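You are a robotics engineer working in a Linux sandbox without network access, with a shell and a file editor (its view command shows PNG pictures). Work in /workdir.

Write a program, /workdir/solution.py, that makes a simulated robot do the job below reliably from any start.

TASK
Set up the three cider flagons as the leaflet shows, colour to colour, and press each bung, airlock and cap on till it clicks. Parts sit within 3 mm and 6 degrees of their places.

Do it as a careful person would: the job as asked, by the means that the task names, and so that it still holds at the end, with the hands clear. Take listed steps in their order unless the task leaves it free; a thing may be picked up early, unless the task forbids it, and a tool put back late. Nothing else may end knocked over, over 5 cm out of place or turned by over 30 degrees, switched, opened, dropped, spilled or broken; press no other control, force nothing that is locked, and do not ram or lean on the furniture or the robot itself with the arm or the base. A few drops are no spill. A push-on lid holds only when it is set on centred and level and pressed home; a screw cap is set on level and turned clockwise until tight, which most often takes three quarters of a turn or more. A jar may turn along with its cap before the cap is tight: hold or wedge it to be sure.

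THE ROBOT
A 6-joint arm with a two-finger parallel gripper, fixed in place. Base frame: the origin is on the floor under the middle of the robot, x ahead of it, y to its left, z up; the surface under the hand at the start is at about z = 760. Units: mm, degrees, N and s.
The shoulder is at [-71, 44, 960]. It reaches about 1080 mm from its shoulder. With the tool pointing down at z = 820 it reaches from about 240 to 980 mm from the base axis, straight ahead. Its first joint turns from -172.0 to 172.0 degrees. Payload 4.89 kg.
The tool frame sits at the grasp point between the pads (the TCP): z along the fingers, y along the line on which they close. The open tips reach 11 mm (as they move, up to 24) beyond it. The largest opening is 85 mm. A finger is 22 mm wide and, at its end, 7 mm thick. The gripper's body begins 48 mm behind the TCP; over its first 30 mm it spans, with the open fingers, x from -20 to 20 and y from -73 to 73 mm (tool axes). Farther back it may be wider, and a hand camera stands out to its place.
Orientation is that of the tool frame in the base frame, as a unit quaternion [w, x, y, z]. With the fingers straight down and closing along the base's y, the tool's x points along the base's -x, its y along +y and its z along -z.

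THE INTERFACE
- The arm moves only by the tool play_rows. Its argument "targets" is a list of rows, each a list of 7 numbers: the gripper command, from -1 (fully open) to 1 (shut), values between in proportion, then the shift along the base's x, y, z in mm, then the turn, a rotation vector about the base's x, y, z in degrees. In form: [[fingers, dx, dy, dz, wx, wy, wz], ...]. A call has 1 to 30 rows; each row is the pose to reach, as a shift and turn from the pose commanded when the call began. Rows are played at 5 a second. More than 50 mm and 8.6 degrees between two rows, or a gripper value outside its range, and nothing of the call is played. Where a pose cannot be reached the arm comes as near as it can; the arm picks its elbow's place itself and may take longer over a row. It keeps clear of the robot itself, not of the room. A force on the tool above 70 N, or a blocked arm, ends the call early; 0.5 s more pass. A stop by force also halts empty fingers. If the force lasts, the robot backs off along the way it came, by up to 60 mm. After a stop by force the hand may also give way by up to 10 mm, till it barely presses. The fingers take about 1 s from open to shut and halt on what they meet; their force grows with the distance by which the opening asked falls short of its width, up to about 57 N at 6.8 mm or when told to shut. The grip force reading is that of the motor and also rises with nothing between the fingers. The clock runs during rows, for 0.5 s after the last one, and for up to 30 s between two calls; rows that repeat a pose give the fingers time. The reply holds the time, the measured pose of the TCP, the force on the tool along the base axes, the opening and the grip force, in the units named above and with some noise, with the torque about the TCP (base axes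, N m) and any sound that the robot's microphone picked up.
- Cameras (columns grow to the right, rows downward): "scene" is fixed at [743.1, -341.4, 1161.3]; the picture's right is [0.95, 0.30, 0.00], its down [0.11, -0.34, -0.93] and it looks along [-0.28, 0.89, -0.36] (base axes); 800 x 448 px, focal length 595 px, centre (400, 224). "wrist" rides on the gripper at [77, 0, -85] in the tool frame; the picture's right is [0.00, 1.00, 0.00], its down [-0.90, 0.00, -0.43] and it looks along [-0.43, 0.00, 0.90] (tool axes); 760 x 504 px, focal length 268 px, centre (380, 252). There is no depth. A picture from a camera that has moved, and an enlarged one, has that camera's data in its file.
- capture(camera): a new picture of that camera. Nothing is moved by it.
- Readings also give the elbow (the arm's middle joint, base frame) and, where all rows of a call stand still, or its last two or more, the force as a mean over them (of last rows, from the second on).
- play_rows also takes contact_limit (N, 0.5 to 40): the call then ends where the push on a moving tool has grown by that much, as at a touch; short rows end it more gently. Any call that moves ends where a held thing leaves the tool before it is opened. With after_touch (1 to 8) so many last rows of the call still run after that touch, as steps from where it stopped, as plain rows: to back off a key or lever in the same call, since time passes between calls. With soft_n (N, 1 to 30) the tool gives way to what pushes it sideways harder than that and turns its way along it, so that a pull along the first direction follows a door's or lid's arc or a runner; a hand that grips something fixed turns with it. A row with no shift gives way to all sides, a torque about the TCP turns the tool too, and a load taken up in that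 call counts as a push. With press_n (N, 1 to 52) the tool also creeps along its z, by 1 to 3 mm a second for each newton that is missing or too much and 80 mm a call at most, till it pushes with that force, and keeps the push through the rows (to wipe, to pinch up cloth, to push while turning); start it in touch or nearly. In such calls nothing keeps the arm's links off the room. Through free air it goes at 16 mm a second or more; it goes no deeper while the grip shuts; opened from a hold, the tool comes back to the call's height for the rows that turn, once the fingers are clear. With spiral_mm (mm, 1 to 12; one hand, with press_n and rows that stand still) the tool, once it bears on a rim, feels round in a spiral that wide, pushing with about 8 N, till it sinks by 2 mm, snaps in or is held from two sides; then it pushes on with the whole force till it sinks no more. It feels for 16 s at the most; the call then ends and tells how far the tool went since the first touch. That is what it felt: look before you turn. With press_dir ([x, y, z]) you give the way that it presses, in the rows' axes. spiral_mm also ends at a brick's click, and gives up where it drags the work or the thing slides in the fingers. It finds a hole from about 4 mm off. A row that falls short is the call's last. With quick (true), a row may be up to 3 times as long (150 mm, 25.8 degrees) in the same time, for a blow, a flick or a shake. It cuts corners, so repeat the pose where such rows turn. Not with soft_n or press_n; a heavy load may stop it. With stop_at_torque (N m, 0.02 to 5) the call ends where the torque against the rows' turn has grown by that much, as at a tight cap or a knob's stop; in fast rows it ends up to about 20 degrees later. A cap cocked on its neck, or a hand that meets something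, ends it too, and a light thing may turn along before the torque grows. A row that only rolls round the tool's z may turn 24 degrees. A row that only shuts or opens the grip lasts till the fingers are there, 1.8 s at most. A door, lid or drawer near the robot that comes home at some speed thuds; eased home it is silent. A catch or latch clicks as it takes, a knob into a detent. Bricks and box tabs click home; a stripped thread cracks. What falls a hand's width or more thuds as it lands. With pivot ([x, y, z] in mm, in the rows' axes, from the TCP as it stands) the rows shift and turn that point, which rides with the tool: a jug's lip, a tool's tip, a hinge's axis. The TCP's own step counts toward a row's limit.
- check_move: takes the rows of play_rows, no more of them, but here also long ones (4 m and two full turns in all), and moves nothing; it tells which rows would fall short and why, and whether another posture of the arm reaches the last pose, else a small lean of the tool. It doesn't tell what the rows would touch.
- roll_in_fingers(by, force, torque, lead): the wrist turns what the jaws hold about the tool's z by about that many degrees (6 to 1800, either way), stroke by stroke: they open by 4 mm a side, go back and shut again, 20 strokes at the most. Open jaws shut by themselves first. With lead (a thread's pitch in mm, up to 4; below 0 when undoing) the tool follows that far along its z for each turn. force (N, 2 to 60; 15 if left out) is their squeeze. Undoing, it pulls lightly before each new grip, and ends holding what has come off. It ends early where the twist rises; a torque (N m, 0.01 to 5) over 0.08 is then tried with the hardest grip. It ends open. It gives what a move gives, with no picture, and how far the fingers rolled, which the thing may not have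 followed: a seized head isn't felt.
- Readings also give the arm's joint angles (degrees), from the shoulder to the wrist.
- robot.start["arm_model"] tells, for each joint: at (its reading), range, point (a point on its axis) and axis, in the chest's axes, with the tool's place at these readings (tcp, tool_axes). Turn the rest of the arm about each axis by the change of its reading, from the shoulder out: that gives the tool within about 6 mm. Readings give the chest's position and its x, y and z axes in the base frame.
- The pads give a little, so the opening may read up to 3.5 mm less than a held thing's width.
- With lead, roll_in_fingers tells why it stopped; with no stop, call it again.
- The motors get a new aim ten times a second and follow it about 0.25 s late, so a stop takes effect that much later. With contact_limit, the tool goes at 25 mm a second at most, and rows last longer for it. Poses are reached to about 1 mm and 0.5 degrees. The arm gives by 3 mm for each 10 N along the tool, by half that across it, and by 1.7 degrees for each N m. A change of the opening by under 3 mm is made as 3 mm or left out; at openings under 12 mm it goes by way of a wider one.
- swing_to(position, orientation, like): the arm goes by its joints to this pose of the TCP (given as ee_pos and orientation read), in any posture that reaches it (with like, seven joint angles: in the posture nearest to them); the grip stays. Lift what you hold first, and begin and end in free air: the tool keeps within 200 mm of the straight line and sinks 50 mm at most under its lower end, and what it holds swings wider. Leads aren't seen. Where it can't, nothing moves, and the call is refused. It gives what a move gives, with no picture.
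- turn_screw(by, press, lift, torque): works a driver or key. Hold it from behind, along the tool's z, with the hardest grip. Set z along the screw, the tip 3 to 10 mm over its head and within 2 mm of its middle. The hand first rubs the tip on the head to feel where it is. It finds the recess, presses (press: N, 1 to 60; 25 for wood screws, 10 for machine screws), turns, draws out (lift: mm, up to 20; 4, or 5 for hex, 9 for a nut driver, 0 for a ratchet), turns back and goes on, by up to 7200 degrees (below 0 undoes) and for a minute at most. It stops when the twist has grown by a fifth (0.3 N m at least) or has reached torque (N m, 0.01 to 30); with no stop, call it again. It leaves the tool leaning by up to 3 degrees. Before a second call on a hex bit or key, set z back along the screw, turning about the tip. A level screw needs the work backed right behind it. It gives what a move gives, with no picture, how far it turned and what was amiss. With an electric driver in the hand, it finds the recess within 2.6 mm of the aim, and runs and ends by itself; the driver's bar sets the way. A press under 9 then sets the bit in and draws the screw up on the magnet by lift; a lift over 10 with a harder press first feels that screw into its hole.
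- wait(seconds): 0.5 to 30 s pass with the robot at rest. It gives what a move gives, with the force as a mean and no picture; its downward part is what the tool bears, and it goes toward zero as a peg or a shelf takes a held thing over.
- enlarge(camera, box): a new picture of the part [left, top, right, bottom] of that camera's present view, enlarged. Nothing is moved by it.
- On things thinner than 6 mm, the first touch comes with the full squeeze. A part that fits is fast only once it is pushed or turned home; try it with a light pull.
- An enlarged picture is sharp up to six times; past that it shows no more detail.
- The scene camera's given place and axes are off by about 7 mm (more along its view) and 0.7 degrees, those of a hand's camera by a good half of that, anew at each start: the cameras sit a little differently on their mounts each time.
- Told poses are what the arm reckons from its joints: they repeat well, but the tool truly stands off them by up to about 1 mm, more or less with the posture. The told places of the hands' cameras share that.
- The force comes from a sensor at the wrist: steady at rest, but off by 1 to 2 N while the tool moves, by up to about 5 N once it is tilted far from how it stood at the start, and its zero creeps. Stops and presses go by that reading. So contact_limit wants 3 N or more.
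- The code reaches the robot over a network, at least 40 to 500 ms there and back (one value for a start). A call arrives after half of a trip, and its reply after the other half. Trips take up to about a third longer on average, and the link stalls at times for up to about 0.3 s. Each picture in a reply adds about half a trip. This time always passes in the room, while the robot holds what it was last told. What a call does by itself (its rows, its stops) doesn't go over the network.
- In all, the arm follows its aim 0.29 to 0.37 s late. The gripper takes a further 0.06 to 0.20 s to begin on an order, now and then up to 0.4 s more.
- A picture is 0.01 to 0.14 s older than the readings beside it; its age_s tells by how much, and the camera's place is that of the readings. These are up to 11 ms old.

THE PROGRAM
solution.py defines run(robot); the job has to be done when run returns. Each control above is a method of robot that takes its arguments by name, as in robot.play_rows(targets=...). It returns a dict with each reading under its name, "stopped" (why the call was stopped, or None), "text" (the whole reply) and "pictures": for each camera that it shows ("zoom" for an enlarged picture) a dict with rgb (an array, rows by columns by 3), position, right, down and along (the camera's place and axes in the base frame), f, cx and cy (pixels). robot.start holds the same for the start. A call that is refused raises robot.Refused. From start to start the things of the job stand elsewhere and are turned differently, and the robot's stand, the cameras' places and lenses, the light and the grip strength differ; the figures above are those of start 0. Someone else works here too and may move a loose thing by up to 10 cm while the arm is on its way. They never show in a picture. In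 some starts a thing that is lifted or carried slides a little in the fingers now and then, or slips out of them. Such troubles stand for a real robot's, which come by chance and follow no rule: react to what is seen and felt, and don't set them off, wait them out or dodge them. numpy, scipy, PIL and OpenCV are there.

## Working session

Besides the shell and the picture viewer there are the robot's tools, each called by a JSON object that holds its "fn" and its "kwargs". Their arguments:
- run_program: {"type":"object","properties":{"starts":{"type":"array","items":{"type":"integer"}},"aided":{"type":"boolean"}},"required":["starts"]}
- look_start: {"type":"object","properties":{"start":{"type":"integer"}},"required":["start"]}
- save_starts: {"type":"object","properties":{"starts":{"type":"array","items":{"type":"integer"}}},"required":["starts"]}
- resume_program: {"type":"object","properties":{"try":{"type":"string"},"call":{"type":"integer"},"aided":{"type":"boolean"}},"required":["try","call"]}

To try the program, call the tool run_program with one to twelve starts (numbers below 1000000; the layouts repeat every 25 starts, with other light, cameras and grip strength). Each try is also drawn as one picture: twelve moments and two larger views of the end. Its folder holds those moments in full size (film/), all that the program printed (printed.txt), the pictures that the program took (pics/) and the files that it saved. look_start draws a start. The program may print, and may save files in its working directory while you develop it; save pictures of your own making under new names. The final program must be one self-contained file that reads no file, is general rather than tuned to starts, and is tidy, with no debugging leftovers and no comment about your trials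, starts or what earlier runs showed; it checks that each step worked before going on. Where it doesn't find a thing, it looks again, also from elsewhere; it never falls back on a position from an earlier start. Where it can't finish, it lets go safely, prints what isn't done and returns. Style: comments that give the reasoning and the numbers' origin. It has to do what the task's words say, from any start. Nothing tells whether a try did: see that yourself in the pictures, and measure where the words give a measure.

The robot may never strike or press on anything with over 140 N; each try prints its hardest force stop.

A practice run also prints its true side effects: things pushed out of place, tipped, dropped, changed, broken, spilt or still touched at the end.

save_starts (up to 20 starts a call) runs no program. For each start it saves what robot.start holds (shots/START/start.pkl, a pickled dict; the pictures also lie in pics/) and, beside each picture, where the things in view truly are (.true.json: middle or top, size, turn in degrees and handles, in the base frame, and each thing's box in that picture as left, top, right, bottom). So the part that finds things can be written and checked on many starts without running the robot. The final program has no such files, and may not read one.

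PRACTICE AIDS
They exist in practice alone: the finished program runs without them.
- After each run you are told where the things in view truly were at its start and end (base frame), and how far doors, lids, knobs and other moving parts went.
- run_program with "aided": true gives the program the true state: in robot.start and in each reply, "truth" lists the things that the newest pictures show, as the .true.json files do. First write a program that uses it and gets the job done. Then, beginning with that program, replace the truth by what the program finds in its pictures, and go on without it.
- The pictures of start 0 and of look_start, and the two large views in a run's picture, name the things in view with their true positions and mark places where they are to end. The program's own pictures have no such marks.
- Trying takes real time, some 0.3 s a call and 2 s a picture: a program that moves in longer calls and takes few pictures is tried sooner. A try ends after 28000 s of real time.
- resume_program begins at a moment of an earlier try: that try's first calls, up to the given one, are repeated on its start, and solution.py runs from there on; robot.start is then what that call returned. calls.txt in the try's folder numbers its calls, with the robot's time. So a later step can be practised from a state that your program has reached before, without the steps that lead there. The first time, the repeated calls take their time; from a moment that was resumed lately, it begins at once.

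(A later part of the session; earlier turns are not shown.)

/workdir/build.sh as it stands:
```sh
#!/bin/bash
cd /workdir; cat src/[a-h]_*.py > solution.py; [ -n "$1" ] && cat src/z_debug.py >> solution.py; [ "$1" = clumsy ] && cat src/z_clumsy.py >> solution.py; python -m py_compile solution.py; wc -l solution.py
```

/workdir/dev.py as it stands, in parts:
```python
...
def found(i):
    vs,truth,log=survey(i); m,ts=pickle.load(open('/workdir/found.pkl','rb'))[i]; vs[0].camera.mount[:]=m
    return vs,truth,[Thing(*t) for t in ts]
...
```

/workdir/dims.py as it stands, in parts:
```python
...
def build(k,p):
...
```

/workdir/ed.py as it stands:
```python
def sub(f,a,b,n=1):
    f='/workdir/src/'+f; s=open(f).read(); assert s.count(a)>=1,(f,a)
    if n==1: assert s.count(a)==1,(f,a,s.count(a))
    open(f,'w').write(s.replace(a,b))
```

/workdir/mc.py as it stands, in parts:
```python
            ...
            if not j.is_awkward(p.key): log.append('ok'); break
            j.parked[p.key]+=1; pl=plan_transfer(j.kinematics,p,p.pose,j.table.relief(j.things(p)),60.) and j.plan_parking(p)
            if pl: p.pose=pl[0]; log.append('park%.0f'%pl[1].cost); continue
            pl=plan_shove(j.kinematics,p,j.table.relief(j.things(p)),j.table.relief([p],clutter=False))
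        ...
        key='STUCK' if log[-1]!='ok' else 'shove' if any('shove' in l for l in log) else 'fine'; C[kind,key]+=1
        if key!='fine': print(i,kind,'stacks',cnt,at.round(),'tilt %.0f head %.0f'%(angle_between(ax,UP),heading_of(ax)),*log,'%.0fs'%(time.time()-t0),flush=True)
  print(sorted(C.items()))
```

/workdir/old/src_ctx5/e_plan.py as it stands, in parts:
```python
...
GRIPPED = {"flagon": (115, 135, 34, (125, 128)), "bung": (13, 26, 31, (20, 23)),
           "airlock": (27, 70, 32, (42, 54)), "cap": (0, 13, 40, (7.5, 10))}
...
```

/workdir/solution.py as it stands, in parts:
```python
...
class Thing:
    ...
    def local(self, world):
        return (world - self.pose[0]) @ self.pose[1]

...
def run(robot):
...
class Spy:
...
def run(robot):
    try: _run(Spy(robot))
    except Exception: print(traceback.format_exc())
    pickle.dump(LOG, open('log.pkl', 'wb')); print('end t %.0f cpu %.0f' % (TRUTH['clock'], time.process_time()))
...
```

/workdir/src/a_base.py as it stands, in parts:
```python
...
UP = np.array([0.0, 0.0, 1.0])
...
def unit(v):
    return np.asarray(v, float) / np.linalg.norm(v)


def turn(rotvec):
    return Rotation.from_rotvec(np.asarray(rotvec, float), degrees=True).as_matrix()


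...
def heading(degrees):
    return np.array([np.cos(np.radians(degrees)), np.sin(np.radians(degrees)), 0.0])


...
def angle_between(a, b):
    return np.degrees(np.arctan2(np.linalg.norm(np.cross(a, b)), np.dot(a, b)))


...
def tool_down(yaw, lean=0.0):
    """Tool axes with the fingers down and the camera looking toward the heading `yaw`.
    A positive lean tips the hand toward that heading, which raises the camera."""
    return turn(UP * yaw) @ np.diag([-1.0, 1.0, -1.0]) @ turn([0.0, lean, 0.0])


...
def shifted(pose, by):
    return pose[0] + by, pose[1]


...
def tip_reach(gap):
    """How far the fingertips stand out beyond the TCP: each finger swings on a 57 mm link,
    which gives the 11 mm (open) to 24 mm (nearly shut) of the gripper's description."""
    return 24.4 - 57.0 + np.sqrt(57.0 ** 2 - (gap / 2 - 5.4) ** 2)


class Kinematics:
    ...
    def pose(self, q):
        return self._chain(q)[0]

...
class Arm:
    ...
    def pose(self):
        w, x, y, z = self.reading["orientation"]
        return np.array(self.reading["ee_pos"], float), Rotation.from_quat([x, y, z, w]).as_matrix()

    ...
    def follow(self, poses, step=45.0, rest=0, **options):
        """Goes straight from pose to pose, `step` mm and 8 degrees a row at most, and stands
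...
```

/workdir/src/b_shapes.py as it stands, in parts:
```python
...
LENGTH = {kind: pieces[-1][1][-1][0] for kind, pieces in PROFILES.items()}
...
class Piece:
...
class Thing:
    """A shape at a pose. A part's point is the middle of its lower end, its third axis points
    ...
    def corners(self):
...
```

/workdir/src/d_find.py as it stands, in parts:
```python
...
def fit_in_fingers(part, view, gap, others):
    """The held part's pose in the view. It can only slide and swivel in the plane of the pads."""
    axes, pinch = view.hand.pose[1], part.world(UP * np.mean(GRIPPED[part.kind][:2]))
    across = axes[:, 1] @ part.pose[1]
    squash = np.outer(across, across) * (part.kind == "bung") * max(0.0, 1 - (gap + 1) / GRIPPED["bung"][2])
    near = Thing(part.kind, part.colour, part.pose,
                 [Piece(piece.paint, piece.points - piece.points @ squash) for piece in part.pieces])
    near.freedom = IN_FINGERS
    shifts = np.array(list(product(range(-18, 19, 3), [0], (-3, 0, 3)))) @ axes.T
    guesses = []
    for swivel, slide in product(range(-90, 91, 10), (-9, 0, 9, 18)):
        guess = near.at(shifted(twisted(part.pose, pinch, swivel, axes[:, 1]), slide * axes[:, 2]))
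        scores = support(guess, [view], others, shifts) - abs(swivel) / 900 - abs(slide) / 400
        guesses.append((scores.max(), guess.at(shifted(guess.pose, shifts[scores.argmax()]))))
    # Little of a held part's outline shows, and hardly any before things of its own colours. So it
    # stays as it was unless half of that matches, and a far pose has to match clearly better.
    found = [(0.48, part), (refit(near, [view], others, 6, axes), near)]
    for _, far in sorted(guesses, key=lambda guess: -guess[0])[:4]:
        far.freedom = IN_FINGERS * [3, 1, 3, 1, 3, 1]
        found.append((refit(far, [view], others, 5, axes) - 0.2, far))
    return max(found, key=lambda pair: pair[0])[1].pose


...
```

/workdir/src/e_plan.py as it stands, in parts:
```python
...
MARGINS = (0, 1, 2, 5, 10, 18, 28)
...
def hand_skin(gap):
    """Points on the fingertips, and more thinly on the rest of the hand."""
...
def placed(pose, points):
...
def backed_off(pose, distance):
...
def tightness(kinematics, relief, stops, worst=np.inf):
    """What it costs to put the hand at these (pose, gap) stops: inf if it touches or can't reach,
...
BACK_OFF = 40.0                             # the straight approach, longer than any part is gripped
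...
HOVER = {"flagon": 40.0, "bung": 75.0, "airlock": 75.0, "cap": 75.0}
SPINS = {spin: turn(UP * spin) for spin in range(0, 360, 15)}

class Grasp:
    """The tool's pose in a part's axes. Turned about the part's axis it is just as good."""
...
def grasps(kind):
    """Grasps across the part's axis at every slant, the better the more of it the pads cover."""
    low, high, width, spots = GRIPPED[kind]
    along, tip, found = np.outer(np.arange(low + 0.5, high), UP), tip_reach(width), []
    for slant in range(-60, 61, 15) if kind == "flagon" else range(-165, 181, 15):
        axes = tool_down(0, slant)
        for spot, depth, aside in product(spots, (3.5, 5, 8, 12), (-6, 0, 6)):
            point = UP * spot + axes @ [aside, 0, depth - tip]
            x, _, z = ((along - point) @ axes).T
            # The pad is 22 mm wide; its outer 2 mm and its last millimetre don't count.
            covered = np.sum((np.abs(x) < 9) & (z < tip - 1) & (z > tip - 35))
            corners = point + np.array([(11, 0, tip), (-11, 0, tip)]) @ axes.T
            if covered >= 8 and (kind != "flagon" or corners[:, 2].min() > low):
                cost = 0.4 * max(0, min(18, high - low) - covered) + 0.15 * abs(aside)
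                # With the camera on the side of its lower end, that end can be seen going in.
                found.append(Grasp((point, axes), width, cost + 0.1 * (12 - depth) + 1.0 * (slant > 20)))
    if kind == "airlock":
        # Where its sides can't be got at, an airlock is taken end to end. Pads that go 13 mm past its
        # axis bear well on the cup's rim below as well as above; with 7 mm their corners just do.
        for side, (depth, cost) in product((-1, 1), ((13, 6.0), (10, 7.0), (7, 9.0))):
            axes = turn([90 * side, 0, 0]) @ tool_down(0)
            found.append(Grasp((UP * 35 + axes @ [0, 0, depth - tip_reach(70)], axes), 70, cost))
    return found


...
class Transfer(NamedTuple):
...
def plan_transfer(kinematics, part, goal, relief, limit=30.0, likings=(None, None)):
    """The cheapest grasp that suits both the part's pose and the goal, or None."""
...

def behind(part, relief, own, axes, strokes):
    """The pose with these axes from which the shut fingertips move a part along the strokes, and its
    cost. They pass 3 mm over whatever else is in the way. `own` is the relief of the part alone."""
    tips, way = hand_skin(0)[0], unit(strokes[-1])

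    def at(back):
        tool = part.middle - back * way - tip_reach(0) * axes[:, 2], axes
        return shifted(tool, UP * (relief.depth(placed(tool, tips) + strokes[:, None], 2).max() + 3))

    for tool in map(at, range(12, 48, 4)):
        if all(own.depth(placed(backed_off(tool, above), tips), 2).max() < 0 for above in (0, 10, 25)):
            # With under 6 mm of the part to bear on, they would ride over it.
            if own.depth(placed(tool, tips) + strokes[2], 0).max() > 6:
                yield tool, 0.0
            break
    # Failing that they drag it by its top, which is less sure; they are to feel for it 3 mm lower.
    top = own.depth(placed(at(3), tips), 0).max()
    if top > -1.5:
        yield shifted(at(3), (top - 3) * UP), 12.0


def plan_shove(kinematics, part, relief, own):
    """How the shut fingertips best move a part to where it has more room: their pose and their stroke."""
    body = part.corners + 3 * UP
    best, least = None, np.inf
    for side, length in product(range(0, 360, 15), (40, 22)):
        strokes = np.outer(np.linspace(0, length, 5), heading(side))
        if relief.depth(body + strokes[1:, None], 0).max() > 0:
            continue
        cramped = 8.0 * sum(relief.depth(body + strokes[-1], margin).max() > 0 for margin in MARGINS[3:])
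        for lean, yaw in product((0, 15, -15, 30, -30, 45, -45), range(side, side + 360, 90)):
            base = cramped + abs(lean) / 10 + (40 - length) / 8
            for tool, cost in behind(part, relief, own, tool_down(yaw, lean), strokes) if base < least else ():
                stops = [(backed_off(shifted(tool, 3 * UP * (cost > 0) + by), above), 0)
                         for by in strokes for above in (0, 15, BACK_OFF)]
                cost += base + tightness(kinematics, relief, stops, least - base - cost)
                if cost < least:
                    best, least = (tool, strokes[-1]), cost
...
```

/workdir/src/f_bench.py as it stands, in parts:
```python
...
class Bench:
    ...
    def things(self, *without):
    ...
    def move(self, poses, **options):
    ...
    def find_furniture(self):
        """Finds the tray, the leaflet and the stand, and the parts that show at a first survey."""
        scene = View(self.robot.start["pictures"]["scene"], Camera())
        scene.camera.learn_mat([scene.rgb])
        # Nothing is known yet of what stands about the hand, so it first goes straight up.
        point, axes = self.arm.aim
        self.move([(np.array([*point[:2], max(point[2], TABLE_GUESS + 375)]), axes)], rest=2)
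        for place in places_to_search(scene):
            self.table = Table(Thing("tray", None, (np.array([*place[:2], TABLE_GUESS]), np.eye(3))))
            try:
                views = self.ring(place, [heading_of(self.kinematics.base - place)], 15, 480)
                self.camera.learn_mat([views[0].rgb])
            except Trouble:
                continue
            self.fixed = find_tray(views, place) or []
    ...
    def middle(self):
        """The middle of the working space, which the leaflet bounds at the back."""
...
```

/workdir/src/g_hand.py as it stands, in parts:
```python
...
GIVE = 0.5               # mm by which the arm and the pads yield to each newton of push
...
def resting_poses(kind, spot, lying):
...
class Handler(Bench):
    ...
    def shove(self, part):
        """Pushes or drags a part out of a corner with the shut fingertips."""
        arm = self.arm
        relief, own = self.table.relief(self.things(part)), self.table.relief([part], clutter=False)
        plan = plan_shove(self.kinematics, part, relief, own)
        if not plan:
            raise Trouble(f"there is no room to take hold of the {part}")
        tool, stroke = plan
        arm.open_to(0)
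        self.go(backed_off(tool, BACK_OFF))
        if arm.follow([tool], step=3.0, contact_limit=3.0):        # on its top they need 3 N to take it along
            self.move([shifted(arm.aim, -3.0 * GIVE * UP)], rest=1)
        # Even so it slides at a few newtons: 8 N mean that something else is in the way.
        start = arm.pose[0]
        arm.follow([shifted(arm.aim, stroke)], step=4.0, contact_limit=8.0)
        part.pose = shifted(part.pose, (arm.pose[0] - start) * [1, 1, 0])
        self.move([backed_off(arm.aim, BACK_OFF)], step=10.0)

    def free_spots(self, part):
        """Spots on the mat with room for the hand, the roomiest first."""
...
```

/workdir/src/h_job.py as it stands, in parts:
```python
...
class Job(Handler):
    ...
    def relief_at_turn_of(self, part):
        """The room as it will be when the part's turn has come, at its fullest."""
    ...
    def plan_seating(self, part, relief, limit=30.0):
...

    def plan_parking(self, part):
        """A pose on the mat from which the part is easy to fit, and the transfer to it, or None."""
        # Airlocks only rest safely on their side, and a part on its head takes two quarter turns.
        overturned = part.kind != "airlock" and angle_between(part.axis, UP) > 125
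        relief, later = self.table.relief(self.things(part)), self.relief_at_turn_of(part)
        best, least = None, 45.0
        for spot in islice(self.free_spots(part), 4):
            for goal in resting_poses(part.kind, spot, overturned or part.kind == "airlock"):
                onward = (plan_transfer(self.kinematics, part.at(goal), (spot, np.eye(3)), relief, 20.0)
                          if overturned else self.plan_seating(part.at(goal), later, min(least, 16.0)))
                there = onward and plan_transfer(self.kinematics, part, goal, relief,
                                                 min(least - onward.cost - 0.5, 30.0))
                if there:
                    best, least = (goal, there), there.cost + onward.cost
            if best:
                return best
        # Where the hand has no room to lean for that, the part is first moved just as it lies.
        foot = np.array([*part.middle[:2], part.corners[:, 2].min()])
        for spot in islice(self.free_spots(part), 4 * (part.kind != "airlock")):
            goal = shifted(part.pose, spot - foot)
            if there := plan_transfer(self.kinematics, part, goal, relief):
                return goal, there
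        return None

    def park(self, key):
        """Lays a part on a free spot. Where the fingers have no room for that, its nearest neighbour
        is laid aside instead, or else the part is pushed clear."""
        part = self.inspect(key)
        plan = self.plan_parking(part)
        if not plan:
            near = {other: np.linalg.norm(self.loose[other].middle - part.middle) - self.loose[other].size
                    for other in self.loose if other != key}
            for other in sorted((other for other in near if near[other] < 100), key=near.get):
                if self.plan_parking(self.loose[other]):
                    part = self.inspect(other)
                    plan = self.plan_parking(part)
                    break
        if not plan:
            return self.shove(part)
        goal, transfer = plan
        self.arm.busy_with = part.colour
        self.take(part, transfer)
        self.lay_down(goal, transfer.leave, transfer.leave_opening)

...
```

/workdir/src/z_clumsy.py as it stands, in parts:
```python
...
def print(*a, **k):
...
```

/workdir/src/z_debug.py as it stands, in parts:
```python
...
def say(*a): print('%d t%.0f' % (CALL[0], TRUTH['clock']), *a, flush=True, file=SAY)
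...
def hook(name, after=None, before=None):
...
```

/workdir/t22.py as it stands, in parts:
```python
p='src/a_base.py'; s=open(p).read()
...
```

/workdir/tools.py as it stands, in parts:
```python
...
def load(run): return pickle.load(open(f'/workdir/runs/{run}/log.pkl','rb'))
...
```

```bash
cd /workdir && python - <<'E'
from ed import sub
s=open('src/e_plan.py').read()
i=s.index('def behind(')
s=s[:i]+'''def behind(part, relief, own, axes, strokes):
    """The pose with these axes from which the shut fingertips push a part along the strokes, 3 mm over
    whatever else is in the way, and how far under its top they bear. `own` is the part's own relief."""
    tips = hand_skin(0)[0]
    for back in range(12, 48, 4):
        tool = part.middle - back * unit(strokes[-1]) - tip_reach(0) * axes[:, 2], axes
        tool = shifted(tool, UP * (relief.depth(placed(tool, tips) + strokes[:, None], 2).max() + 3))
        if all(own.depth(placed(backed_off(tool, above), tips), 2).max() < 0 for above in (0, 10, 25)):
            return tool, own.depth(placed(tool, tips) + strokes[2], 0).max()
    return None, 0.0


def plan_shove(kinematics, part, relief, own):
    """How the shut fingertips best push a part to where it has more room: their pose and their stroke."""
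    body = part.corners + 3 * UP
    best, least = None, np.inf
    for side, length in product(range(0, 360, 15), (40, 22)):
        strokes = np.outer(np.linspace(0, length, 5), heading(side))
        if relief.depth(body + strokes[1:, None], 0).max() > 0:
            continue
        # It should end with room round it, and within 850 mm, where the hand can still lean.
        cramped = (8.0 * sum(relief.depth(body + strokes[-1], margin).max() > 0 for margin in MARGINS[3:])
                   + 0.5 * max(0.0, np.hypot(*(part.middle + strokes[-1] - kinematics.base)[:2]) - 850))
        for lean, yaw in product((0, 15, -15, 30, -30, 45, -45, 60, -60), range(side, side + 360, 90)):
            cost = cramped + abs(lean) / 10 + (40 - length) / 8
            if cost >= least:
                continue
            tool, bearing = behind(part, relief, own, tool_down(yaw, lean), strokes)
            if bearing > 5:                            # nearer to its top, they tend to ride over it
                stops = [(backed_off(shifted(tool, by), above), 0)
                         for by in strokes for above in (0, 15, BACK_OFF)]
                cost += 2.0 * max(0.0, 12 - bearing)
                cost += tightness(kinematics, relief, stops, least - cost)
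                if cost < least:
                    best, least = (tool, strokes[-1]), cost
    return best
'''
open('src/e_plan.py','w').write(s)
sub('e_plan.py','''    if kind == "airlock":
        # Where its sides can't be got at, an airlock is taken end to end. Pads that go 13 mm past its
        # axis bear well on the cup's rim below as well as above; with 7 mm their corners just do.
        for side, (depth, cost) in product((-1, 1), ((13, 6.0), (10, 7.0), (7, 9.0))):
            axes = turn([90 * side, 0, 0]) @ tool_down(0)
            found.append(Grasp((UP * 35 + axes @ [0, 0, depth - tip_reach(70)], axes), 70, cost))
    return found
''','''    length = LENGTH[kind]
    for side, (depth, cost) in product((-1, 1), END_TO_END.get(kind, ())):
        axes = turn([90 * side, 0, 0]) @ tool_down(0)
        found.append(Grasp((UP * length / 2 + axes @ [0, 0, depth - tip_reach(length)], axes), length, cost))
    return found
''')
sub('e_plan.py','''SPINS = {spin''','''# Where its sides can't be got at, a part is taken end to end: how far the pads go past its axis, and
# the cost. At 13 mm they bear well on an airlock's rim below as well as above; at 7 their corners just do.
END_TO_END = {"airlock": ((13, 6.0), (10, 7.0), (7, 9.0)), "bung": ((9, 8.0), (6, 9.0), (3, 12.0))}
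SPINS = {spin''')
sub('d_find.py','''    across = axes[:, 1] @ part.pose[1]
    squash = np.outer(across, across) * (part.kind == "bung") * max(0.0, 1 - (gap + 1) / GRIPPED["bung"][2])
    near = Thing(part.kind, part.colour, part.pose,
                 [Piece(piece.paint, piece.points - piece.points @ squash) for piece in part.pieces])
''','''    across, width = axes[:, 1] @ part.pose[1], np.ptp(part.corners @ axes[:, 1])
    squash = np.outer(across, across) * (part.kind == "bung") * max(0.0, 1 - (gap + 1) / width)
    near = Thing(part.kind, part.colour, part.pose, [
        Piece(piece.paint, piece.points - (piece.points - part.local_middle) @ squash) for piece in part.pieces])
''')
sub('g_hand.py','"""Pushes or drags a part out','"""Pushes a part out')
sub('g_hand.py','''        if arm.follow([tool], step=3.0, contact_limit=3.0):        # on its top they need 3 N to take it along
            self.move([shifted(arm.aim, -3.0 * GIVE * UP)], rest=1)
        # Even so it slides at a few newtons: 8 N mean that something else is in the way.
        start = arm.pose[0]
        arm.follow([shifted(arm.aim, stroke)], step=4.0, contact_limit=8.0)
        part.pose = shifted(part.pose, (arm.pose[0] - start) * [1, 1, 0])
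''','''        # It slides at about 1 N, so 6 N mean that something else is in the way.
        if not arm.follow([tool], step=4.0, contact_limit=4.0):
            arm.follow([shifted(tool, stroke)], step=4.0, contact_limit=6.0)
            # It swerves as it goes, so it is looked for halfway.
            part.pose = shifted(part.pose, (arm.pose[0] - tool[0]) * [0.5, 0.5, 0])
''')
s=open('src/h_job.py').read()
i=s.index('    def plan_parking('); k=s.index('    def park(')
s=s[:i]+'''    def plan_parking(self, part):
        """A pose on the mat from which the part is easier to fit, and the transfer to it, or None."""
        relief, later = self.table.relief(self.things(part)), self.relief_at_turn_of(part)
        if not plan_transfer(self.kinematics, part, part.pose, relief):
            return None
        # Airlocks only rest safely on their side. Other parts are stood up, if need be by way of their
        # side: from its head that takes two quarter turns, and a lying one may have to be turned first.
        tilt, stands = angle_between(part.axis, UP), part.kind != "airlock"
        ways = [False] * (stands and tilt < 125) + [True] * (not stands or tilt > 25)
        for lying, spot in product(ways, islice(self.free_spots(part), 4)):
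            best, least = None, 45.0
            for goal in resting_poses(part.kind, spot, lying):
                onward = (plan_transfer(self.kinematics, part.at(goal), (spot, np.eye(3)), relief, 20.0)
                          if lying and stands else self.plan_seating(part.at(goal), later, min(least, 16.0)))
                there = onward and plan_transfer(self.kinematics, part, goal, relief,
                                                 min(least - onward.cost - 0.5, 30.0))
                if there:
                    best, least = (goal, there), there.cost + onward.cost
            if best:
                return best
        # Where the hand has no room to lean for that, the part is moved as it lies, each time to a new spot.
        foot, tried = np.array([*part.middle[:2], part.corners[:, 2].min()]), max(self.parked[part.key] - 1, 0)
        for spot in islice(self.free_spots(part), tried, tried + 4 * stands):
            goal = shifted(part.pose, spot - foot)
            if there := plan_transfer(self.kinematics, part, goal, relief):
                return goal, there
        return None

'''+s[k:]
open('src/h_job.py','w').write(s)
s=open('mc.py').read()
s=s.replace("pl=plan_transfer(j.kinematics,p,p.pose,j.table.relief(j.things(p)),60.) and j.plan_parking(p)","pl=j.plan_parking(p)")
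s=s.replace("log.append('park%.0f'%pl[1].cost)","log.append('park%.0f%s'%(pl[1].cost,'E'*(pl[1].width==LENGTH[kind])))")
s=s.replace("if key!='fine': print","if key!='fine' or len(log)>3 or 'E' in ''.join(log): print")
open('mc.py','w').write(s)
E
head -20 off.py; cat dev.py | head -30; awk 'length>112' src/[a-h]*.py
```

```text
"""Offline views of an unaided try: T=Try('045_start301'); T.view(n,gap); T.fixed, T.table"""
from dev import *
import json,os
class Try:
    def __init__(s,run):
        s.run=run; st=s.start=pickle.load(open(f'shots/{run.split("start")[1]}/start.pkl','rb'))
        s.cam=Camera(); s.kin=Kinematics(st); w,x,y,z=st['orientation']
        s.eye=compose(inverse((np.array(st['ee_pos']),Rotation.from_quat([x,y,z,w]).as_matrix())),View(st['pictures']['wrist'],s.cam).told)
        s.files={int(f.split('/')[-1].split('_')[0]):f for f in glob.glob(f'runs/{run}/pics/*.png') if '/000_' not in f}
        s.ns=sorted(s.files); c=f'v/{run}.pkl'
        if not os.path.exists(c):
            class R: start=st
            b=Bench(R); b.camera=s.cam; it=iter(s.ns); b.move=lambda *a,**k:None
            b.ring=lambda m,sides,*a:[s.view(next(it)) for _ in sides]
            b.find_furniture()
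            pickle.dump((s.cam.mount,s.cam.mat,[(t.kind,t.colour,t.pose) for t in b.things()],b.table.on_mat,b.table.clutter,b.table.fine.corner,b.table.coarse.corner),open(c,'wb'))
        s.cam.mount,s.cam.mat,ts,on,cl,c1,c2=pickle.load(open(c,'rb')); ts=[Thing(*t) for t in ts]
        s.fixed=[t for t in ts if t.kind not in KINDS]; s.loose={t.key:t for t in ts if t.kind in KINDS}
        s.table=Table(s.fixed[0]); s.table.on_mat,s.table.clutter,s.table.fine.corner,s.table.coarse.corner=on,cl,c1,c2
    def view(s,n,gap=85):
import glob,time,pickle,sys
for f in sorted(glob.glob('/workdir/src/[a-h]_*.py')): exec(compile(open(f).read(),f,'exec'))
from tools import mont,sv,load
np.set_printoptions(precision=2,suppress=True,linewidth=220)
def mkview(p,cam):
    return View(p,cam,Thing('hand',None,(p['tcp'],p['R']),hand_shape(round(min(p['gap'],85)))) if p['cam']!='scene' else None)
def survey(i):
    log,truth=sv(i); cam=Camera(); ps=[p for p in log if p['cam']=='wrist']
    cam.learn_mat([p['rgb'] for p in ps]); return [mkview(p,cam) for p in ps],truth,log
def draw(view,things,zoom=1,others=None):
    im=cv2.resize(view.rgb,None,fx=zoom,fy=zoom,interpolation=cv2.INTER_CUBIC)
    for t in things:
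        for paint,P,uv,n,s in outline(view,t,[o for o in (others or things) if o is not t]):
            for u in uv: cv2.circle(im,(int(u[0]*zoom*16-8),int(u[1]*zoom*16-8)),16,(255,255,255) if paint!='white' else (255,0,255),-1,cv2.LINE_AA,4)
    return im
def paints(view):
    o=np.zeros(view.rgb.shape,np.float32)
    for k,c in dict(mat=(0,70,0),wood=(110,70,30),white=(170,170,170),red=(255,0,0),yellow=(255,255,0),blue=(0,80,255)).items():
        m=view.map(k)[...,None]; o=o*(1-m)+m*c
    return np.uint8(o*(.4+.6*view.map('clear')[...,None])+40*(1-view.map('clear')[...,None]))
DEBUG=[0]
def tmatch(thing,truth):
    nm={'flagon':'stoneware flagon','cap':'dust cap','stand':'airlock stand'}.get(thing.kind,thing.kind)
    ts=[t for t in truth if t['name']==nm]
    if not ts: return None,np.full(3,np.nan)
    t=min(ts,key=lambda t:np.linalg.norm(t['centre']-thing.middle)); return t,thing.middle-t['centre']
def found(i):
    vs,truth,log=survey(i); m,ts=pickle.load(open('/workdir/found.pkl','rb'))[i]; vs[0].camera.mount[:]=m
    return vs,truth,[Thing(*t) for t in ts]
def crop(view,thing,things,half=45,zoom=4,paint=False):
        Piece(piece.paint, piece.points - (piece.points - part.local_middle) @ squash) for piece in part.pieces])
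```

```bash
cd /workdir && python - <<'E'
from ed import sub
sub('h_job.py','''        if not plan_transfer(self.kinematics, part, part.pose, relief):
            return None''','''        if not plan_transfer(self.kinematics, part, part.pose, relief, 60.0):      # no grasp at all
            return None''')
sub('d_find.py','''    near = Thing(part.kind, part.colour, part.pose, [
        Piece(piece.paint, piece.points - (piece.points - part.local_middle) @ squash) for piece in part.pieces])
''','''    near = Thing(part.kind, part.colour, part.pose,
                 [Piece(piece.paint, piece.points - (piece.points - part.local_middle) @ squash)
                  for piece in part.pieces])
''')
E
awk 'length>112' src/[a-h]*.py
(timeout 540 python mc.py 1 30 9 23 > v/o1.txt 2>&1 &) ; timeout 540 python mc.py 2 30 1 14 > v/o2.txt 2>&1; sleep 5; cat v/o1.txt v/o2.txt
```

```text
Traceback (most recent call last):
  File "/workdir/mc.py", line 33, in <module>
    j.parked[p.key]+=1; pl=j.plan_parking(p)
                           ~~~~~~~~~~~~~~^^^
  File "/workdir/src/h_job.py", line 134, in plan_parking
    ways = [False] * (stands and tilt < 125) + [True] * (not stands or tilt > 25)
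           ~~~~~~~~^~~~~~~~~~~~~~~~~~~~~~~~~
TypeError: can't multiply sequence by non-int of type 'numpy.bool'
Traceback (most recent call last):
  File "/workdir/mc.py", line 33, in <module>
    j.parked[p.key]+=1; pl=j.plan_parking(p)
                           ~~~~~~~~~~~~~~^^^
  File "/workdir/src/h_job.py", line 134, in plan_parking
    ways = [False] * (stands and tilt < 125) + [True] * (not stands or tilt > 25)
           ~~~~~~~~^~~~~~~~~~~~~~~~~~~~~~~~~
TypeError: can't multiply sequence by non-int of type 'numpy.bool'
```

```bash
cd /workdir && python - <<'E'
from ed import sub
sub('h_job.py','''        ways = [False] * (stands and tilt < 125) + [True] * (not stands or tilt > 25)
''','''        ways = (True,) if not stands or tilt > 125 else (False, True) if tilt > 25 else (False,)
''')
E
(timeout 540 python mc.py 1 30 9 23 > v/o1.txt 2>&1 &) ; timeout 540 python mc.py 2 30 1 14 > v/o2.txt 2>&1; sleep 5; cat v/o1.txt v/o2.txt
```

```text
9 airlock stacks 2 [ 45. -45.  36.] tilt 90 head -144 STUCK 1s
9 airlock stacks 2 [244. 120.  16.] tilt 90 head -16 shove-45/30 ok 2s
9 cap stacks 3 [101.  78.   6.] tilt 180 head -42 STUCK 1s
9 bung stacks 1 [258. -41.  13.] tilt 180 head 26 park4 park16 park4 ok 68s
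9 cap stacks 3 [-79. 131.   6.] tilt 180 head -80 STUCK 1s
9 cap stacks 3 [ 52. -35.  26.] tilt 0 head 0 STUCK 1s
9 cap stacks 3 [-36. 128.   6.] tilt 0 head 0 STUCK 1s
9 cap stacks 0 [ 13. -18.  12.] tilt 0 head 0 STUCK 0s
23 airlock stacks 2 [164. 137.  16.] tilt 90 head -7 shove-30/30 ok 1s
1 bung stacks 1 [61. 75. 14.] tilt 66 head -9 shove60/30 park21 ok 7s
1 cap stacks 3 [-185.    5.    7.] tilt 180 head -109 shove90/15 park18 park10 ok 102s
1 bung stacks 1 [ 3. 73. 13.] tilt 180 head 112 shove30/15 park5 park16 park4 ok 94s
1 airlock stacks 2 [-182.   21.   16.] tilt 90 head 88 shove135/45 ok 2s
1 bung stacks 1 [-101.   74.   13.] tilt 180 head -45 shove150/15 park4 park16 park4 ok 90s
1 airlock stacks 0 [218. -86.  16.] tilt 90 head 164 park8E ok 2s
1 bung stacks 0 [-175.  141.   13.] tilt 180 head -175 shove165/45 park23 park4 ok 11s
1 cap stacks 3 [-150.   46.   27.] tilt 0 head 0 STUCK 2s
14 airlock stacks 2 [255.  88.  16.] tilt 90 head -86 park9E ok 3s
14 bung stacks 0 [67. 74. 13.] tilt 180 head -171 park5 park16 park4 ok 71s
14 bung stacks 1 [15. 74. 13.] tilt 180 head -75 STUCK 1s
```

```bash
cd /workdir; cat runs/045_start309/printed.txt | cut -c1-160; grep -v "play_rows$\|capture$\|enlarge$" runs/045_start309/calls.txt | head; wc -l runs/045_start309/calls.txt; ls runs/045_start309 runs/045_start301; cat runs/045_start301/printed.txt | cut -c1-160 | head -8; ls shots
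```

```text
Trying again: stopped in row 13: the held thing left the tool; the commanded pose is now the measured one
Trying again: there is no room to take hold of the red airlock
Trying again: there is no room to take hold of the red airlock
Trying again: there is no room to take hold of the red airlock
Trying again: there is no room to take hold of the red airlock
Trying again: no grasp brings the red airlock to its place
Trying again: no grasp brings the red airlock to its place
Trying again: no grasp brings the red airlock to its place
Trying again: stopped in row 6: the held thing left the tool; the commanded pose is now the measured one
Trying again: no grasp brings the red airlock to its place
Trying again: no grasp brings the red airlock to its place
Trying again: no grasp brings the red airlock to its place
Trying again: no grasp brings the red airlock to its place
Trying again: no grasp brings the red airlock to its place
Not done: the red airlock is not in place; the red cap is not in place.
810 runs/045_start309/calls.txt
runs/045_start301:
calls.txt
film
film.png
pics
printed.txt
solution.py

runs/045_start309:
calls.txt
film
film.png
pics
printed.txt
solution.py
Trying again: the fingers shut to 20 mm on the blue bung
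Trying again: no grasp brings the blue bung to its place
Trying again: the blue bung is no longer where it was seen
Trying again: the fingers shut to 20 mm on the blue bung
Trying again: the blue bung does not find its way in
Trying again: the blue bung does not find its way in
Trying again: the blue bung does not find its way in
Trying again: the blue bung does not find its way in
0
1
10
11
12
13
14
15
16
17
18
19
2
20
21
22
23
24
3
301
309
322
323
4
5
6
7
8
9
```

```bash
cd /workdir && python - <<'E'
import glob,json,os
fs=sorted(glob.glob('runs/045_start309/pics/*.png')); print(len(fs), [os.path.basename(f) for f in fs[:6]])
calls=[l.split() for l in open('runs/045_start309/calls.txt')]
# surveys: runs of >=6 captures without enlarge
seq=''.join({'play_rows':'p','capture':'C','enlarge':'E'}[c[3]] for c in calls)
import re
for m in re.finditer(r'(p+C){6,}',seq): print('309 survey at call',m.start()+1,m.end(),calls[m.start()][1], seq[max(0,m.start()-25):m.start()])
calls=[l.split() for l in open('runs/045_start301/calls.txt')]
seq=''.join({'play_rows':'p','capture':'C','enlarge':'E'}[c[3]] for c in calls)
for m in re.finditer(r'(p+C){6,}',seq): print('301 survey at call',m.start()+1,m.end(),calls[m.start()][1], seq[max(0,m.start()-45):m.start()])
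E
cat t2[6-8].py | head -60
```

```text
264 ['000_scene.png', '000_wrist.png', '004_wrist.png', '006_wrist.png', '009_wrist.png', '011_wrist.png']
309 survey at call 1 29 1.3 
309 survey at call 66 82 177.0 pEppEppppppCEpCEppEpppppE
309 survey at call 558 577 1169.0 EpCEpCEpCEpCEpCEpCEpCEppE
301 survey at call 1 30 1.7 
from off import *
T=Try('045_start301'); st=T.stacks((2,2,1)); ground=T.table.relief(T.fixed,clutter=False)
b=T.loose['blue','bung']; others=T.fixed+st
def desc(t): return 'mid %s tilt %.0f head %.0f'%(t.middle,angle_between(t.axis,UP),heading_of(t.axis))
def hand(v): p,R=v.hand.pose; return 'hand %s lean %.0f y_z %.2f'%(p,angle_between(R[:,2],-UP),R[2,1])
vs=[T.view(472,49),T.view(475,49)]
b.freedom=LOOSE; print(refit(b,vs,others,8),desc(b))
v=T.view(479,49); print(hand(v), 'bung in tool at grasp', compose(inverse(backed_off(v.hand.pose,-40)),b.pose)[0], 'head mid', (b.world(UP*19.5)-backed_off(v.hand.pose,-40)[0])@v.hand.pose[1], tip_reach(31))
def best(vs,others,at):
    out=[]
    for tilt in (0,30,60,90,120,150,180):
      for a in range(0,360,45) if 0<tilt<180 else [0]:
        ax=np.cos(np.radians(tilt))*UP+np.sin(np.radians(tilt))*heading(a)
        t=Thing('bung','blue',(at-16*ax,axes_about(ax))); t.freedom=LOOSE*[1,1,1,2,2,2]
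        m=fit([t],vs,others,(8,6,4,3,2,1.5,1.5))[0]; out.append((m,support(t,vs,others)[0],t))
    return sorted(out,key=lambda o:-o[0])
def aim(vs):
    A=0;B=0
    for v in vs:
        m=v.map('blue')>.5; uv=np.argwhere(m)[:,::-1]; uv=uv[np.linalg.norm(uv-v.size/2,axis=1)<200].mean(0)
        d=unit(v.rays(uv)); P=np.eye(3)-np.outer(d,d); A=A+P; B=B+P@v.pose[0]
    return np.linalg.solve(A,B)
ims=[]
for ns in ((494,497),(500,503),(525,528),(536,539),(551,554)):
    vs=[T.view(n,49) for n in ns]; at=aim(vs); o=best(vs,others,at)
    print(ns); last=None
    for m,s,t in o[:14]:
        if last is None or angle_between(t.axis,last.axis)>8: print('   m %.2f s %.2f'%(m,s),desc(t)); last=t
    ims+=[draw(v,[o[0][2]]) for v in vs]
    if ns[0]==551: pickle.dump(o[0][2].pose,open('v/b.pkl','wb'))
for n in (508,533,542,557,564,568,575): print(n,hand(T.view(n)))
mont(ims,'v/a.png',4,.4)
from off import *
T=Try('045_start301'); st=T.stacks((2,2,1)); others=T.fixed+st
def desc(t): return 'mid %s tilt %.0f head %.0f'%(t.middle,angle_between(t.axis,UP),heading_of(t.axis))
b=Thing('bung','blue',pickle.load(open('v/b.pkl','rb')))
tool=backed_off(T.view(557).hand.pose,-40); held=b.at(compose(inverse(tool),b.pose)); print('held',held.pose[0],held.axis)
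ims=[]
s=st[2]; s.freedom=np.array([2.,2,0,0,0,0]); print('well',s.pose[0])
import dev
_r=dev.refit
def rf(*a,**k):
    m=_r(*a,**k); MS.append(round(m,2)); return m
dev.refit=rf
for n in (564,568,575,582,590,599,606):
    v=T.view(n,24); MS=[]
    part=held.at(compose(v.hand.pose,held.pose)); held.pose=compose(inverse(v.hand.pose),fit_in_fingers(part,v,24,others))
    p=held.at(compose(v.hand.pose,held.pose)); print(n,'held',held.pose[0],held.axis,MS,'low end',p.pose[0],desc(p)); ims.append(draw(v,[p],1,others))
    if n>564:
        v=T.view(n+1,24); s.freedom=np.array([1.,1,0,0,0,0]); m=fit([s],[v],[p]+others[:-1],(2,1.5)); print('   stack',s.pose[0],m); 
        if n<580: ims.append(draw(v,[s],1,[p]+others))
mont(ims[:6],'v/a.png',2,1)
# collects close-view pairs of small parts, with the truth, into v/pairs.pkl
from off import *
out=[]
for d in sorted(glob.glob('runs/0[23]*/log.pkl')):
    run=d.split('/')[1]
    if run<'027' or not os.path.exists(f'runs/{run}/say.txt'): continue
    try: L=load(run)
    except Exception as e: print(run,e); continue
```

```bash
cd /workdir && sed -n '62,70p' runs/045_start309/calls.txt | tr '\n' ';'; echo; sed -n '455,500p' runs/045_start301/calls.txt | tr '\n' ';'; echo; ls runs/045_start301/pics | grep png | awk -F_ '$1>=465 && $1<=505' | tr '\n' ' '; ./build.sh dev; cat >> solution.py <<'E'
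hook('shove', lambda j, r, p: say('  SHOVED', p, 'to', j.table.tray.local(p.middle)), lambda j, p: say('SHOVE', p, 'from', j.table.tray.local(p.middle), 'axis', p.axis @ j.table.tray.pose[1]))
E
tail -1 solution.py >> src/z_debug.py; sed -i "/^hook('shove'/d" src/z_clumsy.py
```

```text
62 169.3 s play_rows;63 171.0 s play_rows;64 173.1 s play_rows;65 173.1 s enlarge;66 177.0 s play_rows;67 182.2 s play_rows;68 182.2 s capture;69 187.3 s play_rows;70 187.4 s capture;
455 920.3 s capture;456 920.4 s enlarge;457 925.1 s play_rows;458 929.9 s play_rows;459 931.2 s play_rows;460 931.3 s enlarge;461 932.6 s play_rows;462 935.3 s play_rows;463 938.1 s play_rows;464 940.0 s play_rows;465 942.1 s play_rows;466 942.2 s enlarge;467 948.5 s play_rows;468 953.2 s play_rows;469 954.8 s play_rows;470 954.8 s enlarge;471 957.3 s play_rows;472 961.5 s play_rows;473 963.3 s play_rows;474 965.0 s play_rows;475 969.7 s play_rows;476 969.8 s capture;477 969.9 s enlarge;478 973.8 s play_rows;479 973.8 s capture;480 973.9 s enlarge;481 977.8 s play_rows;482 982.5 s play_rows;483 986.7 s play_rows;484 986.8 s enlarge;485 991.7 s play_rows;486 991.7 s capture;487 991.8 s enlarge;488 996.1 s play_rows;489 996.2 s capture;490 996.3 s enlarge;491 1000.2 s play_rows;492 1003.7 s play_rows;493 1003.8 s enlarge;494 1005.0 s play_rows;495 1007.8 s play_rows;496 1009.7 s play_rows;497 1010.8 s play_rows;498 1012.8 s play_rows;499 1014.3 s play_rows;500 1017.6 s play_rows;
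465_zoom.png 468_wrist.png 469_zoom.png 471_wrist.png 472_zoom.png 474_wrist.png 475_zoom.png 479_zoom.png 486_wrist.png 487_zoom.png 490_wrist.png 491_zoom.png 493_wrist.png 494_zoom.png 496_wrist.png 497_zoom.png 499_wrist.png 500_zoom.png 502_wrist.png 503_zoom.png 2365 solution.py
```

```bash
cd /workdir && python - <<'E'
import glob,os
fs=sorted(int(os.path.basename(f).split('_')[0]) for f in glob.glob('runs/045_start301/pics/*.png') if '/000_' not in f)
calls=[l.split() for l in open('runs/045_start301/calls.txt')]
cs=[int(c[0]) for c in calls if c[3]!='play_rows']
print(len(fs),len(cs)); m=dict(zip(fs,cs)); print({k:v for k,v in m.items() if 465<=k<=510})
print(';'.join(' '.join([c[0],c[1],c[3][0]]) for c in calls[m[479]-3:m[479]+10]))
E
```

```text
281 281
{465: 419, 468: 422, 469: 423, 471: 425, 472: 426, 474: 428, 475: 429, 479: 432, 486: 439, 487: 440, 490: 443, 491: 444, 493: 446, 494: 447, 496: 449, 497: 450, 499: 452, 500: 453, 502: 455, 503: 456, 508: 460}
430 877.9 p;431 881.6 p;432 881.7 e;433 883.0 p;434 885.9 p;435 887.8 p;436 889.7 p;437 891.3 p;438 895.0 p;439 895.0 c;440 895.1 e;441 900.1 p;442 901.4 p
```

{"fn": "resume_program", "kwargs": {"try": "045_start309", "call": 66, "aided": true}}

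```text
start 309: the program ran to its end; ended at 177 s after 0 calls; force stops 0; side effects: none; picture: runs/048_start309/film.png
truly, at the start (base frame, mm): stoneware flagon middle [509.0, 701.0, 807.0], turned 10.0 degrees; stoneware flagon middle [619.0, 810.0, 807.0], turned 140.0 degrees; stoneware flagon middle [382.0, 561.0, 807.0], turned -8.0 degrees; bung middle [804.0, 541.0, 753.0], turned 174.0 degrees; airlock middle [736.0, 588.0, 760.0], turned 25.0 degrees; dust cap middle [520.0, 351.0, 746.0], turned 66.0 degrees; bung middle [634.0, 381.0, 753.0], turned 31.0 degrees; airlock middle [785.0, 466.0, 763.0], turned 174.0 degrees; dust cap middle [632.0, 293.0, 746.0], turned 94.0 degrees; bung middle [569.0, 442.0, 753.0], turned -68.0 degrees; airlock middle [772.0, 255.0, 756.0], turned 141.0 degrees; dust cap middle [487.0, 437.0, 746.0], turned 158.0 degrees; apple middle [204.0, 659.0, 791.0], turned -145.0 degrees; quince middle [293.0, 739.0, 801.0], turned 44.0 degrees; apple middle [141.0, 594.0, 792.0], turned 130.0 degrees; apple middle [77.0, 532.0, 793.0], turned -153.0 degrees
truly, at the end (base frame, mm): stoneware flagon middle [509.0, 701.0, 807.0], turned 10.0 degrees; stoneware flagon middle [619.0, 810.0, 807.0], turned 140.0 degrees; stoneware flagon middle [382.0, 561.0, 807.0], turned -8.0 degrees; bung middle [540.0, 253.0, 753.0], turned 175.0 degrees; airlock middle [851.0, 511.0, 757.0], turned -104.0 degrees; dust cap middle [520.0, 351.0, 746.0], turned 66.0 degrees; bung middle [634.0, 381.0, 753.0], turned 31.0 degrees; airlock middle [785.0, 447.0, 763.0], turned -85.0 degrees; dust cap middle [632.0, 293.0, 746.0], turned 94.0 degrees; bung middle [569.0, 442.0, 753.0], turned -68.0 degrees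; airlock middle [772.0, 255.0, 756.0], turned 141.0 degrees; dust cap middle [487.0, 437.0, 746.0], turned 158.0 degrees; airlock stand middle [851.0, 377.0, 755.0], turned -45.0 degrees; cider flagons leaflet middle [893.0, 662.0, 873.0], turned -48.0 degrees; cheese mould middle [877.0, 195.0, 771.0], turned -45.0 degrees; curd middle [1059.0, 271.0, 769.0], turned -45.0 degrees
0 Traceback (most recent call last):
  File "solution.py", line 2362, in run
    try: _run(Spy(robot))
         ~~~~^^^^^^^^^^^^
  File "solution.py", line 2275, in run
    job = Job(robot)
  File "solution.py", line 1964, in __init__
    super().__init__(robot)
    ~~~~~~~~~~~~~~~~^^^^^^^
  File "solution.py", line 1417, in __init__
    self.lens = View(robot.start["pictures"]["wrist"], self.camera)
                     ~~~~~~~~~~~~~~~~~~~~~~~^^^^^^^^^
KeyError: 'wrist'

0 end t 0 cpu 0
```

```bash
cd /workdir && cat > mkres.py <<'E'
"""mkres.py START: dev build that can begin in the middle of a try"""
import sys,pickle,subprocess
subprocess.run(['./build.sh','dev'])
st=pickle.load(open(f'shots/{sys.argv[1]}/start.pkl','rb'))
keep={k:st[k] for k in ('arm_model','chest position')}
open('solution.py','a').write(f'''
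_init = Spy.__init__
def _resumed(s, r):
    _init(s, r)
    if 'wrist' not in r.start.get('pictures', {{}}):
        r.play_rows(targets=[[-1,0,0,0,0,0,0]]*3)
        out = r.play_rows(targets=[[-1,0,0,0,0,0,0]]*2)
        s.start = {{**{keep!r}, **out}}
        s.start['pictures'] = {{**r.capture(camera='scene')['pictures'], **r.capture(camera='wrist')['pictures']}}
Spy.__init__ = _resumed
''')
E
python mkres.py 309; tail -9 solution.py | cut -c1-300; python -m py_compile solution.py
```

```text
2366 solution.py
_init = Spy.__init__
def _resumed(s, r):
    _init(s, r)
    if 'wrist' not in r.start.get('pictures', {}):
        r.play_rows(targets=[[-1,0,0,0,0,0,0]]*3)
        out = r.play_rows(targets=[[-1,0,0,0,0,0,0]]*2)
        s.start = {**{'arm_model': {'at': [42.79, 11.21, 0.0, 85.88, 97.14, 89.99, 42.81], 'range': [[-170.0, 170.0], [-95.0, 112.0], [0.0, 0.0], [2.0, 164.0], [-66.0, 273.0], [-170.0, 170.0], [-175.0, 175.0]], 'point': [[60.0, 0.0, 0.0], [-33.7, 101.3, 0.0], [-33.7, 101.3, 0.0], [115.9, 61.3, 416.9
        s.start['pictures'] = {**r.capture(camera='scene')['pictures'], **r.capture(camera='wrist')['pictures']}
Spy.__init__ = _resumed
```

{"fn": "resume_program", "kwargs": {"try": "045_start309", "call": 66, "aided": true}}

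```text
start 309: the program ran to its end; ended at 182 s after 5 calls; force stops 0; side effects: none; picture: runs/049_start309/film.png
truly, at the start (base frame, mm): stoneware flagon middle [509.0, 701.0, 807.0], turned 10.0 degrees; stoneware flagon middle [619.0, 810.0, 807.0], turned 140.0 degrees; stoneware flagon middle [382.0, 561.0, 807.0], turned -8.0 degrees; bung middle [804.0, 541.0, 753.0], turned 174.0 degrees; airlock middle [736.0, 588.0, 760.0], turned 25.0 degrees; dust cap middle [520.0, 351.0, 746.0], turned 66.0 degrees; bung middle [634.0, 381.0, 753.0], turned 31.0 degrees; airlock middle [785.0, 466.0, 763.0], turned 174.0 degrees; dust cap middle [632.0, 293.0, 746.0], turned 94.0 degrees; bung middle [569.0, 442.0, 753.0], turned -68.0 degrees; airlock middle [772.0, 255.0, 756.0], turned 141.0 degrees; dust cap middle [487.0, 437.0, 746.0], turned 158.0 degrees; apple middle [204.0, 659.0, 791.0], turned -145.0 degrees; quince middle [293.0, 739.0, 801.0], turned 44.0 degrees; apple middle [141.0, 594.0, 792.0], turned 130.0 degrees; apple middle [77.0, 532.0, 793.0], turned -153.0 degrees
truly, at the end (base frame, mm): stoneware flagon middle [509.0, 701.0, 807.0], turned 10.0 degrees; stoneware flagon middle [619.0, 810.0, 807.0], turned 140.0 degrees; stoneware flagon middle [382.0, 561.0, 807.0], turned -8.0 degrees; bung middle [540.0, 253.0, 753.0], turned 175.0 degrees; airlock middle [818.0, 503.0, 756.0], turned -158.0 degrees; dust cap middle [520.0, 351.0, 746.0], turned 66.0 degrees; bung middle [634.0, 381.0, 753.0], turned 31.0 degrees; airlock middle [785.0, 447.0, 763.0], turned -85.0 degrees; dust cap middle [632.0, 293.0, 746.0], turned 94.0 degrees; bung middle [569.0, 442.0, 753.0], turned -68.0 degrees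; airlock middle [772.0, 255.0, 756.0], turned 141.0 degrees; dust cap middle [487.0, 437.0, 746.0], turned 158.0 degrees; cider flagons leaflet middle [893.0, 662.0, 873.0], turned -48.0 degrees; airlock stand middle [851.0, 377.0, 755.0], turned -45.0 degrees; cheese mould middle [877.0, 195.0, 771.0], turned -45.0 degrees
1 Stopped: row 6 (row 6: joint 3 at its end (1 is at the shoulder); short by 33.0 mm and 0.0 degrees)
1 Not done: the red flagon is not in place; the yellow flagon is not in place; the blue flagon is not in place; the red bung is not in place; the yellow bung is not in place; the blue bung is not in place; the red airlock is not in place; the yellow airlock is not in place; the blue airlock is not in place; the red cap is not in place; the yellow cap is not in place; the blue cap is not in place.
1 end t 182 cpu 0
```

```bash
cd /workdir && python - <<'E'
from ed import sub
sub('f_bench.py','''so it first goes straight up.
        point, axes = self.arm.aim
        self.move([(np''','''so it first goes straight up, as far as it can.
        point, axes = self.arm.aim
        self.arm.follow([(np''')
s=open('mkres.py').read()
s=s.replace("        out = r.play_rows(targets=[[-1,0,0,0,0,0,0]]*2)\n","        p = r.start['ee_pos']; n = np.hypot(p[0], p[1]); b = max(0, n - 750) / n\n        r.play_rows(targets=[[-1,0,0,20*i,0,0,0] for i in range(1,6)]+[[-1,-p[0]*b*i/10,-p[1]*b*i/10,100,0,0,0] for i in range(1,11)])\n        out = r.play_rows(targets=[[-1,0,0,0,0,0,0]]*4)\n")
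open('mkres.py','w').write(s)
E
awk 'length>112' src/[a-h]*.py; python mkres.py 309; python -m py_compile solution.py
```

```text
2366 solution.py
```

{"fn": "resume_program", "kwargs": {"try": "045_start309", "call": 66, "aided": true}}

```text
start 309: the program ran to its end; ended at 1845 s after 829 calls; force stops 0; side effects: none; picture: runs/050_start309/film.png
truly, at the start (base frame, mm): stoneware flagon middle [509.0, 701.0, 807.0], turned 10.0 degrees; stoneware flagon middle [619.0, 810.0, 807.0], turned 140.0 degrees; stoneware flagon middle [382.0, 561.0, 807.0], turned -8.0 degrees; bung middle [804.0, 541.0, 753.0], turned 174.0 degrees; airlock middle [736.0, 588.0, 760.0], turned 25.0 degrees; dust cap middle [520.0, 351.0, 746.0], turned 66.0 degrees; bung middle [634.0, 381.0, 753.0], turned 31.0 degrees; airlock middle [785.0, 466.0, 763.0], turned 174.0 degrees; dust cap middle [632.0, 293.0, 746.0], turned 94.0 degrees; bung middle [569.0, 442.0, 753.0], turned -68.0 degrees; airlock middle [772.0, 255.0, 756.0], turned 141.0 degrees; dust cap middle [487.0, 437.0, 746.0], turned 158.0 degrees; apple middle [204.0, 659.0, 791.0], turned -145.0 degrees; quince middle [293.0, 739.0, 801.0], turned 44.0 degrees; apple middle [141.0, 594.0, 792.0], turned 130.0 degrees; apple middle [77.0, 532.0, 793.0], turned -153.0 degrees
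truly, at the end (base frame, mm): stoneware flagon middle [611.0, 602.0, 813.0], turned -44.0 degrees; stoneware flagon middle [687.0, 526.0, 813.0], turned -45.0 degrees; stoneware flagon middle [766.0, 449.0, 813.0], turned -43.0 degrees; bung middle [611.0, 602.0, 881.0], turned -44.0 degrees; airlock middle [611.0, 602.0, 907.0], turned 177.0 degrees; dust cap middle [611.0, 602.0, 940.0], turned 7.0 degrees; bung middle [687.0, 526.0, 881.0], turned 137.0 degrees; airlock middle [687.0, 526.0, 907.0], turned 153.0 degrees; dust cap middle [687.0, 526.0, 940.0], turned 48.0 degrees; bung middle [766.0, 449.0, 881.0], turned -40.0 degrees; airlock middle [766.0, 449.0, 907.0], turned -135.0 degrees; dust cap middle [766.0, 449.0, 940.0], turned -139.0 degrees; airlock stand middle [851.0, 377.0, 755.0], turned -45.0 degrees
truly, parts that move: left balance pan turns from -10 (shut) to 10 (open) degrees: 0 at the start, 0 to 0 on the way, 0 at the end
824 All three flagons are set up.
824 end t 1845 cpu 144
```

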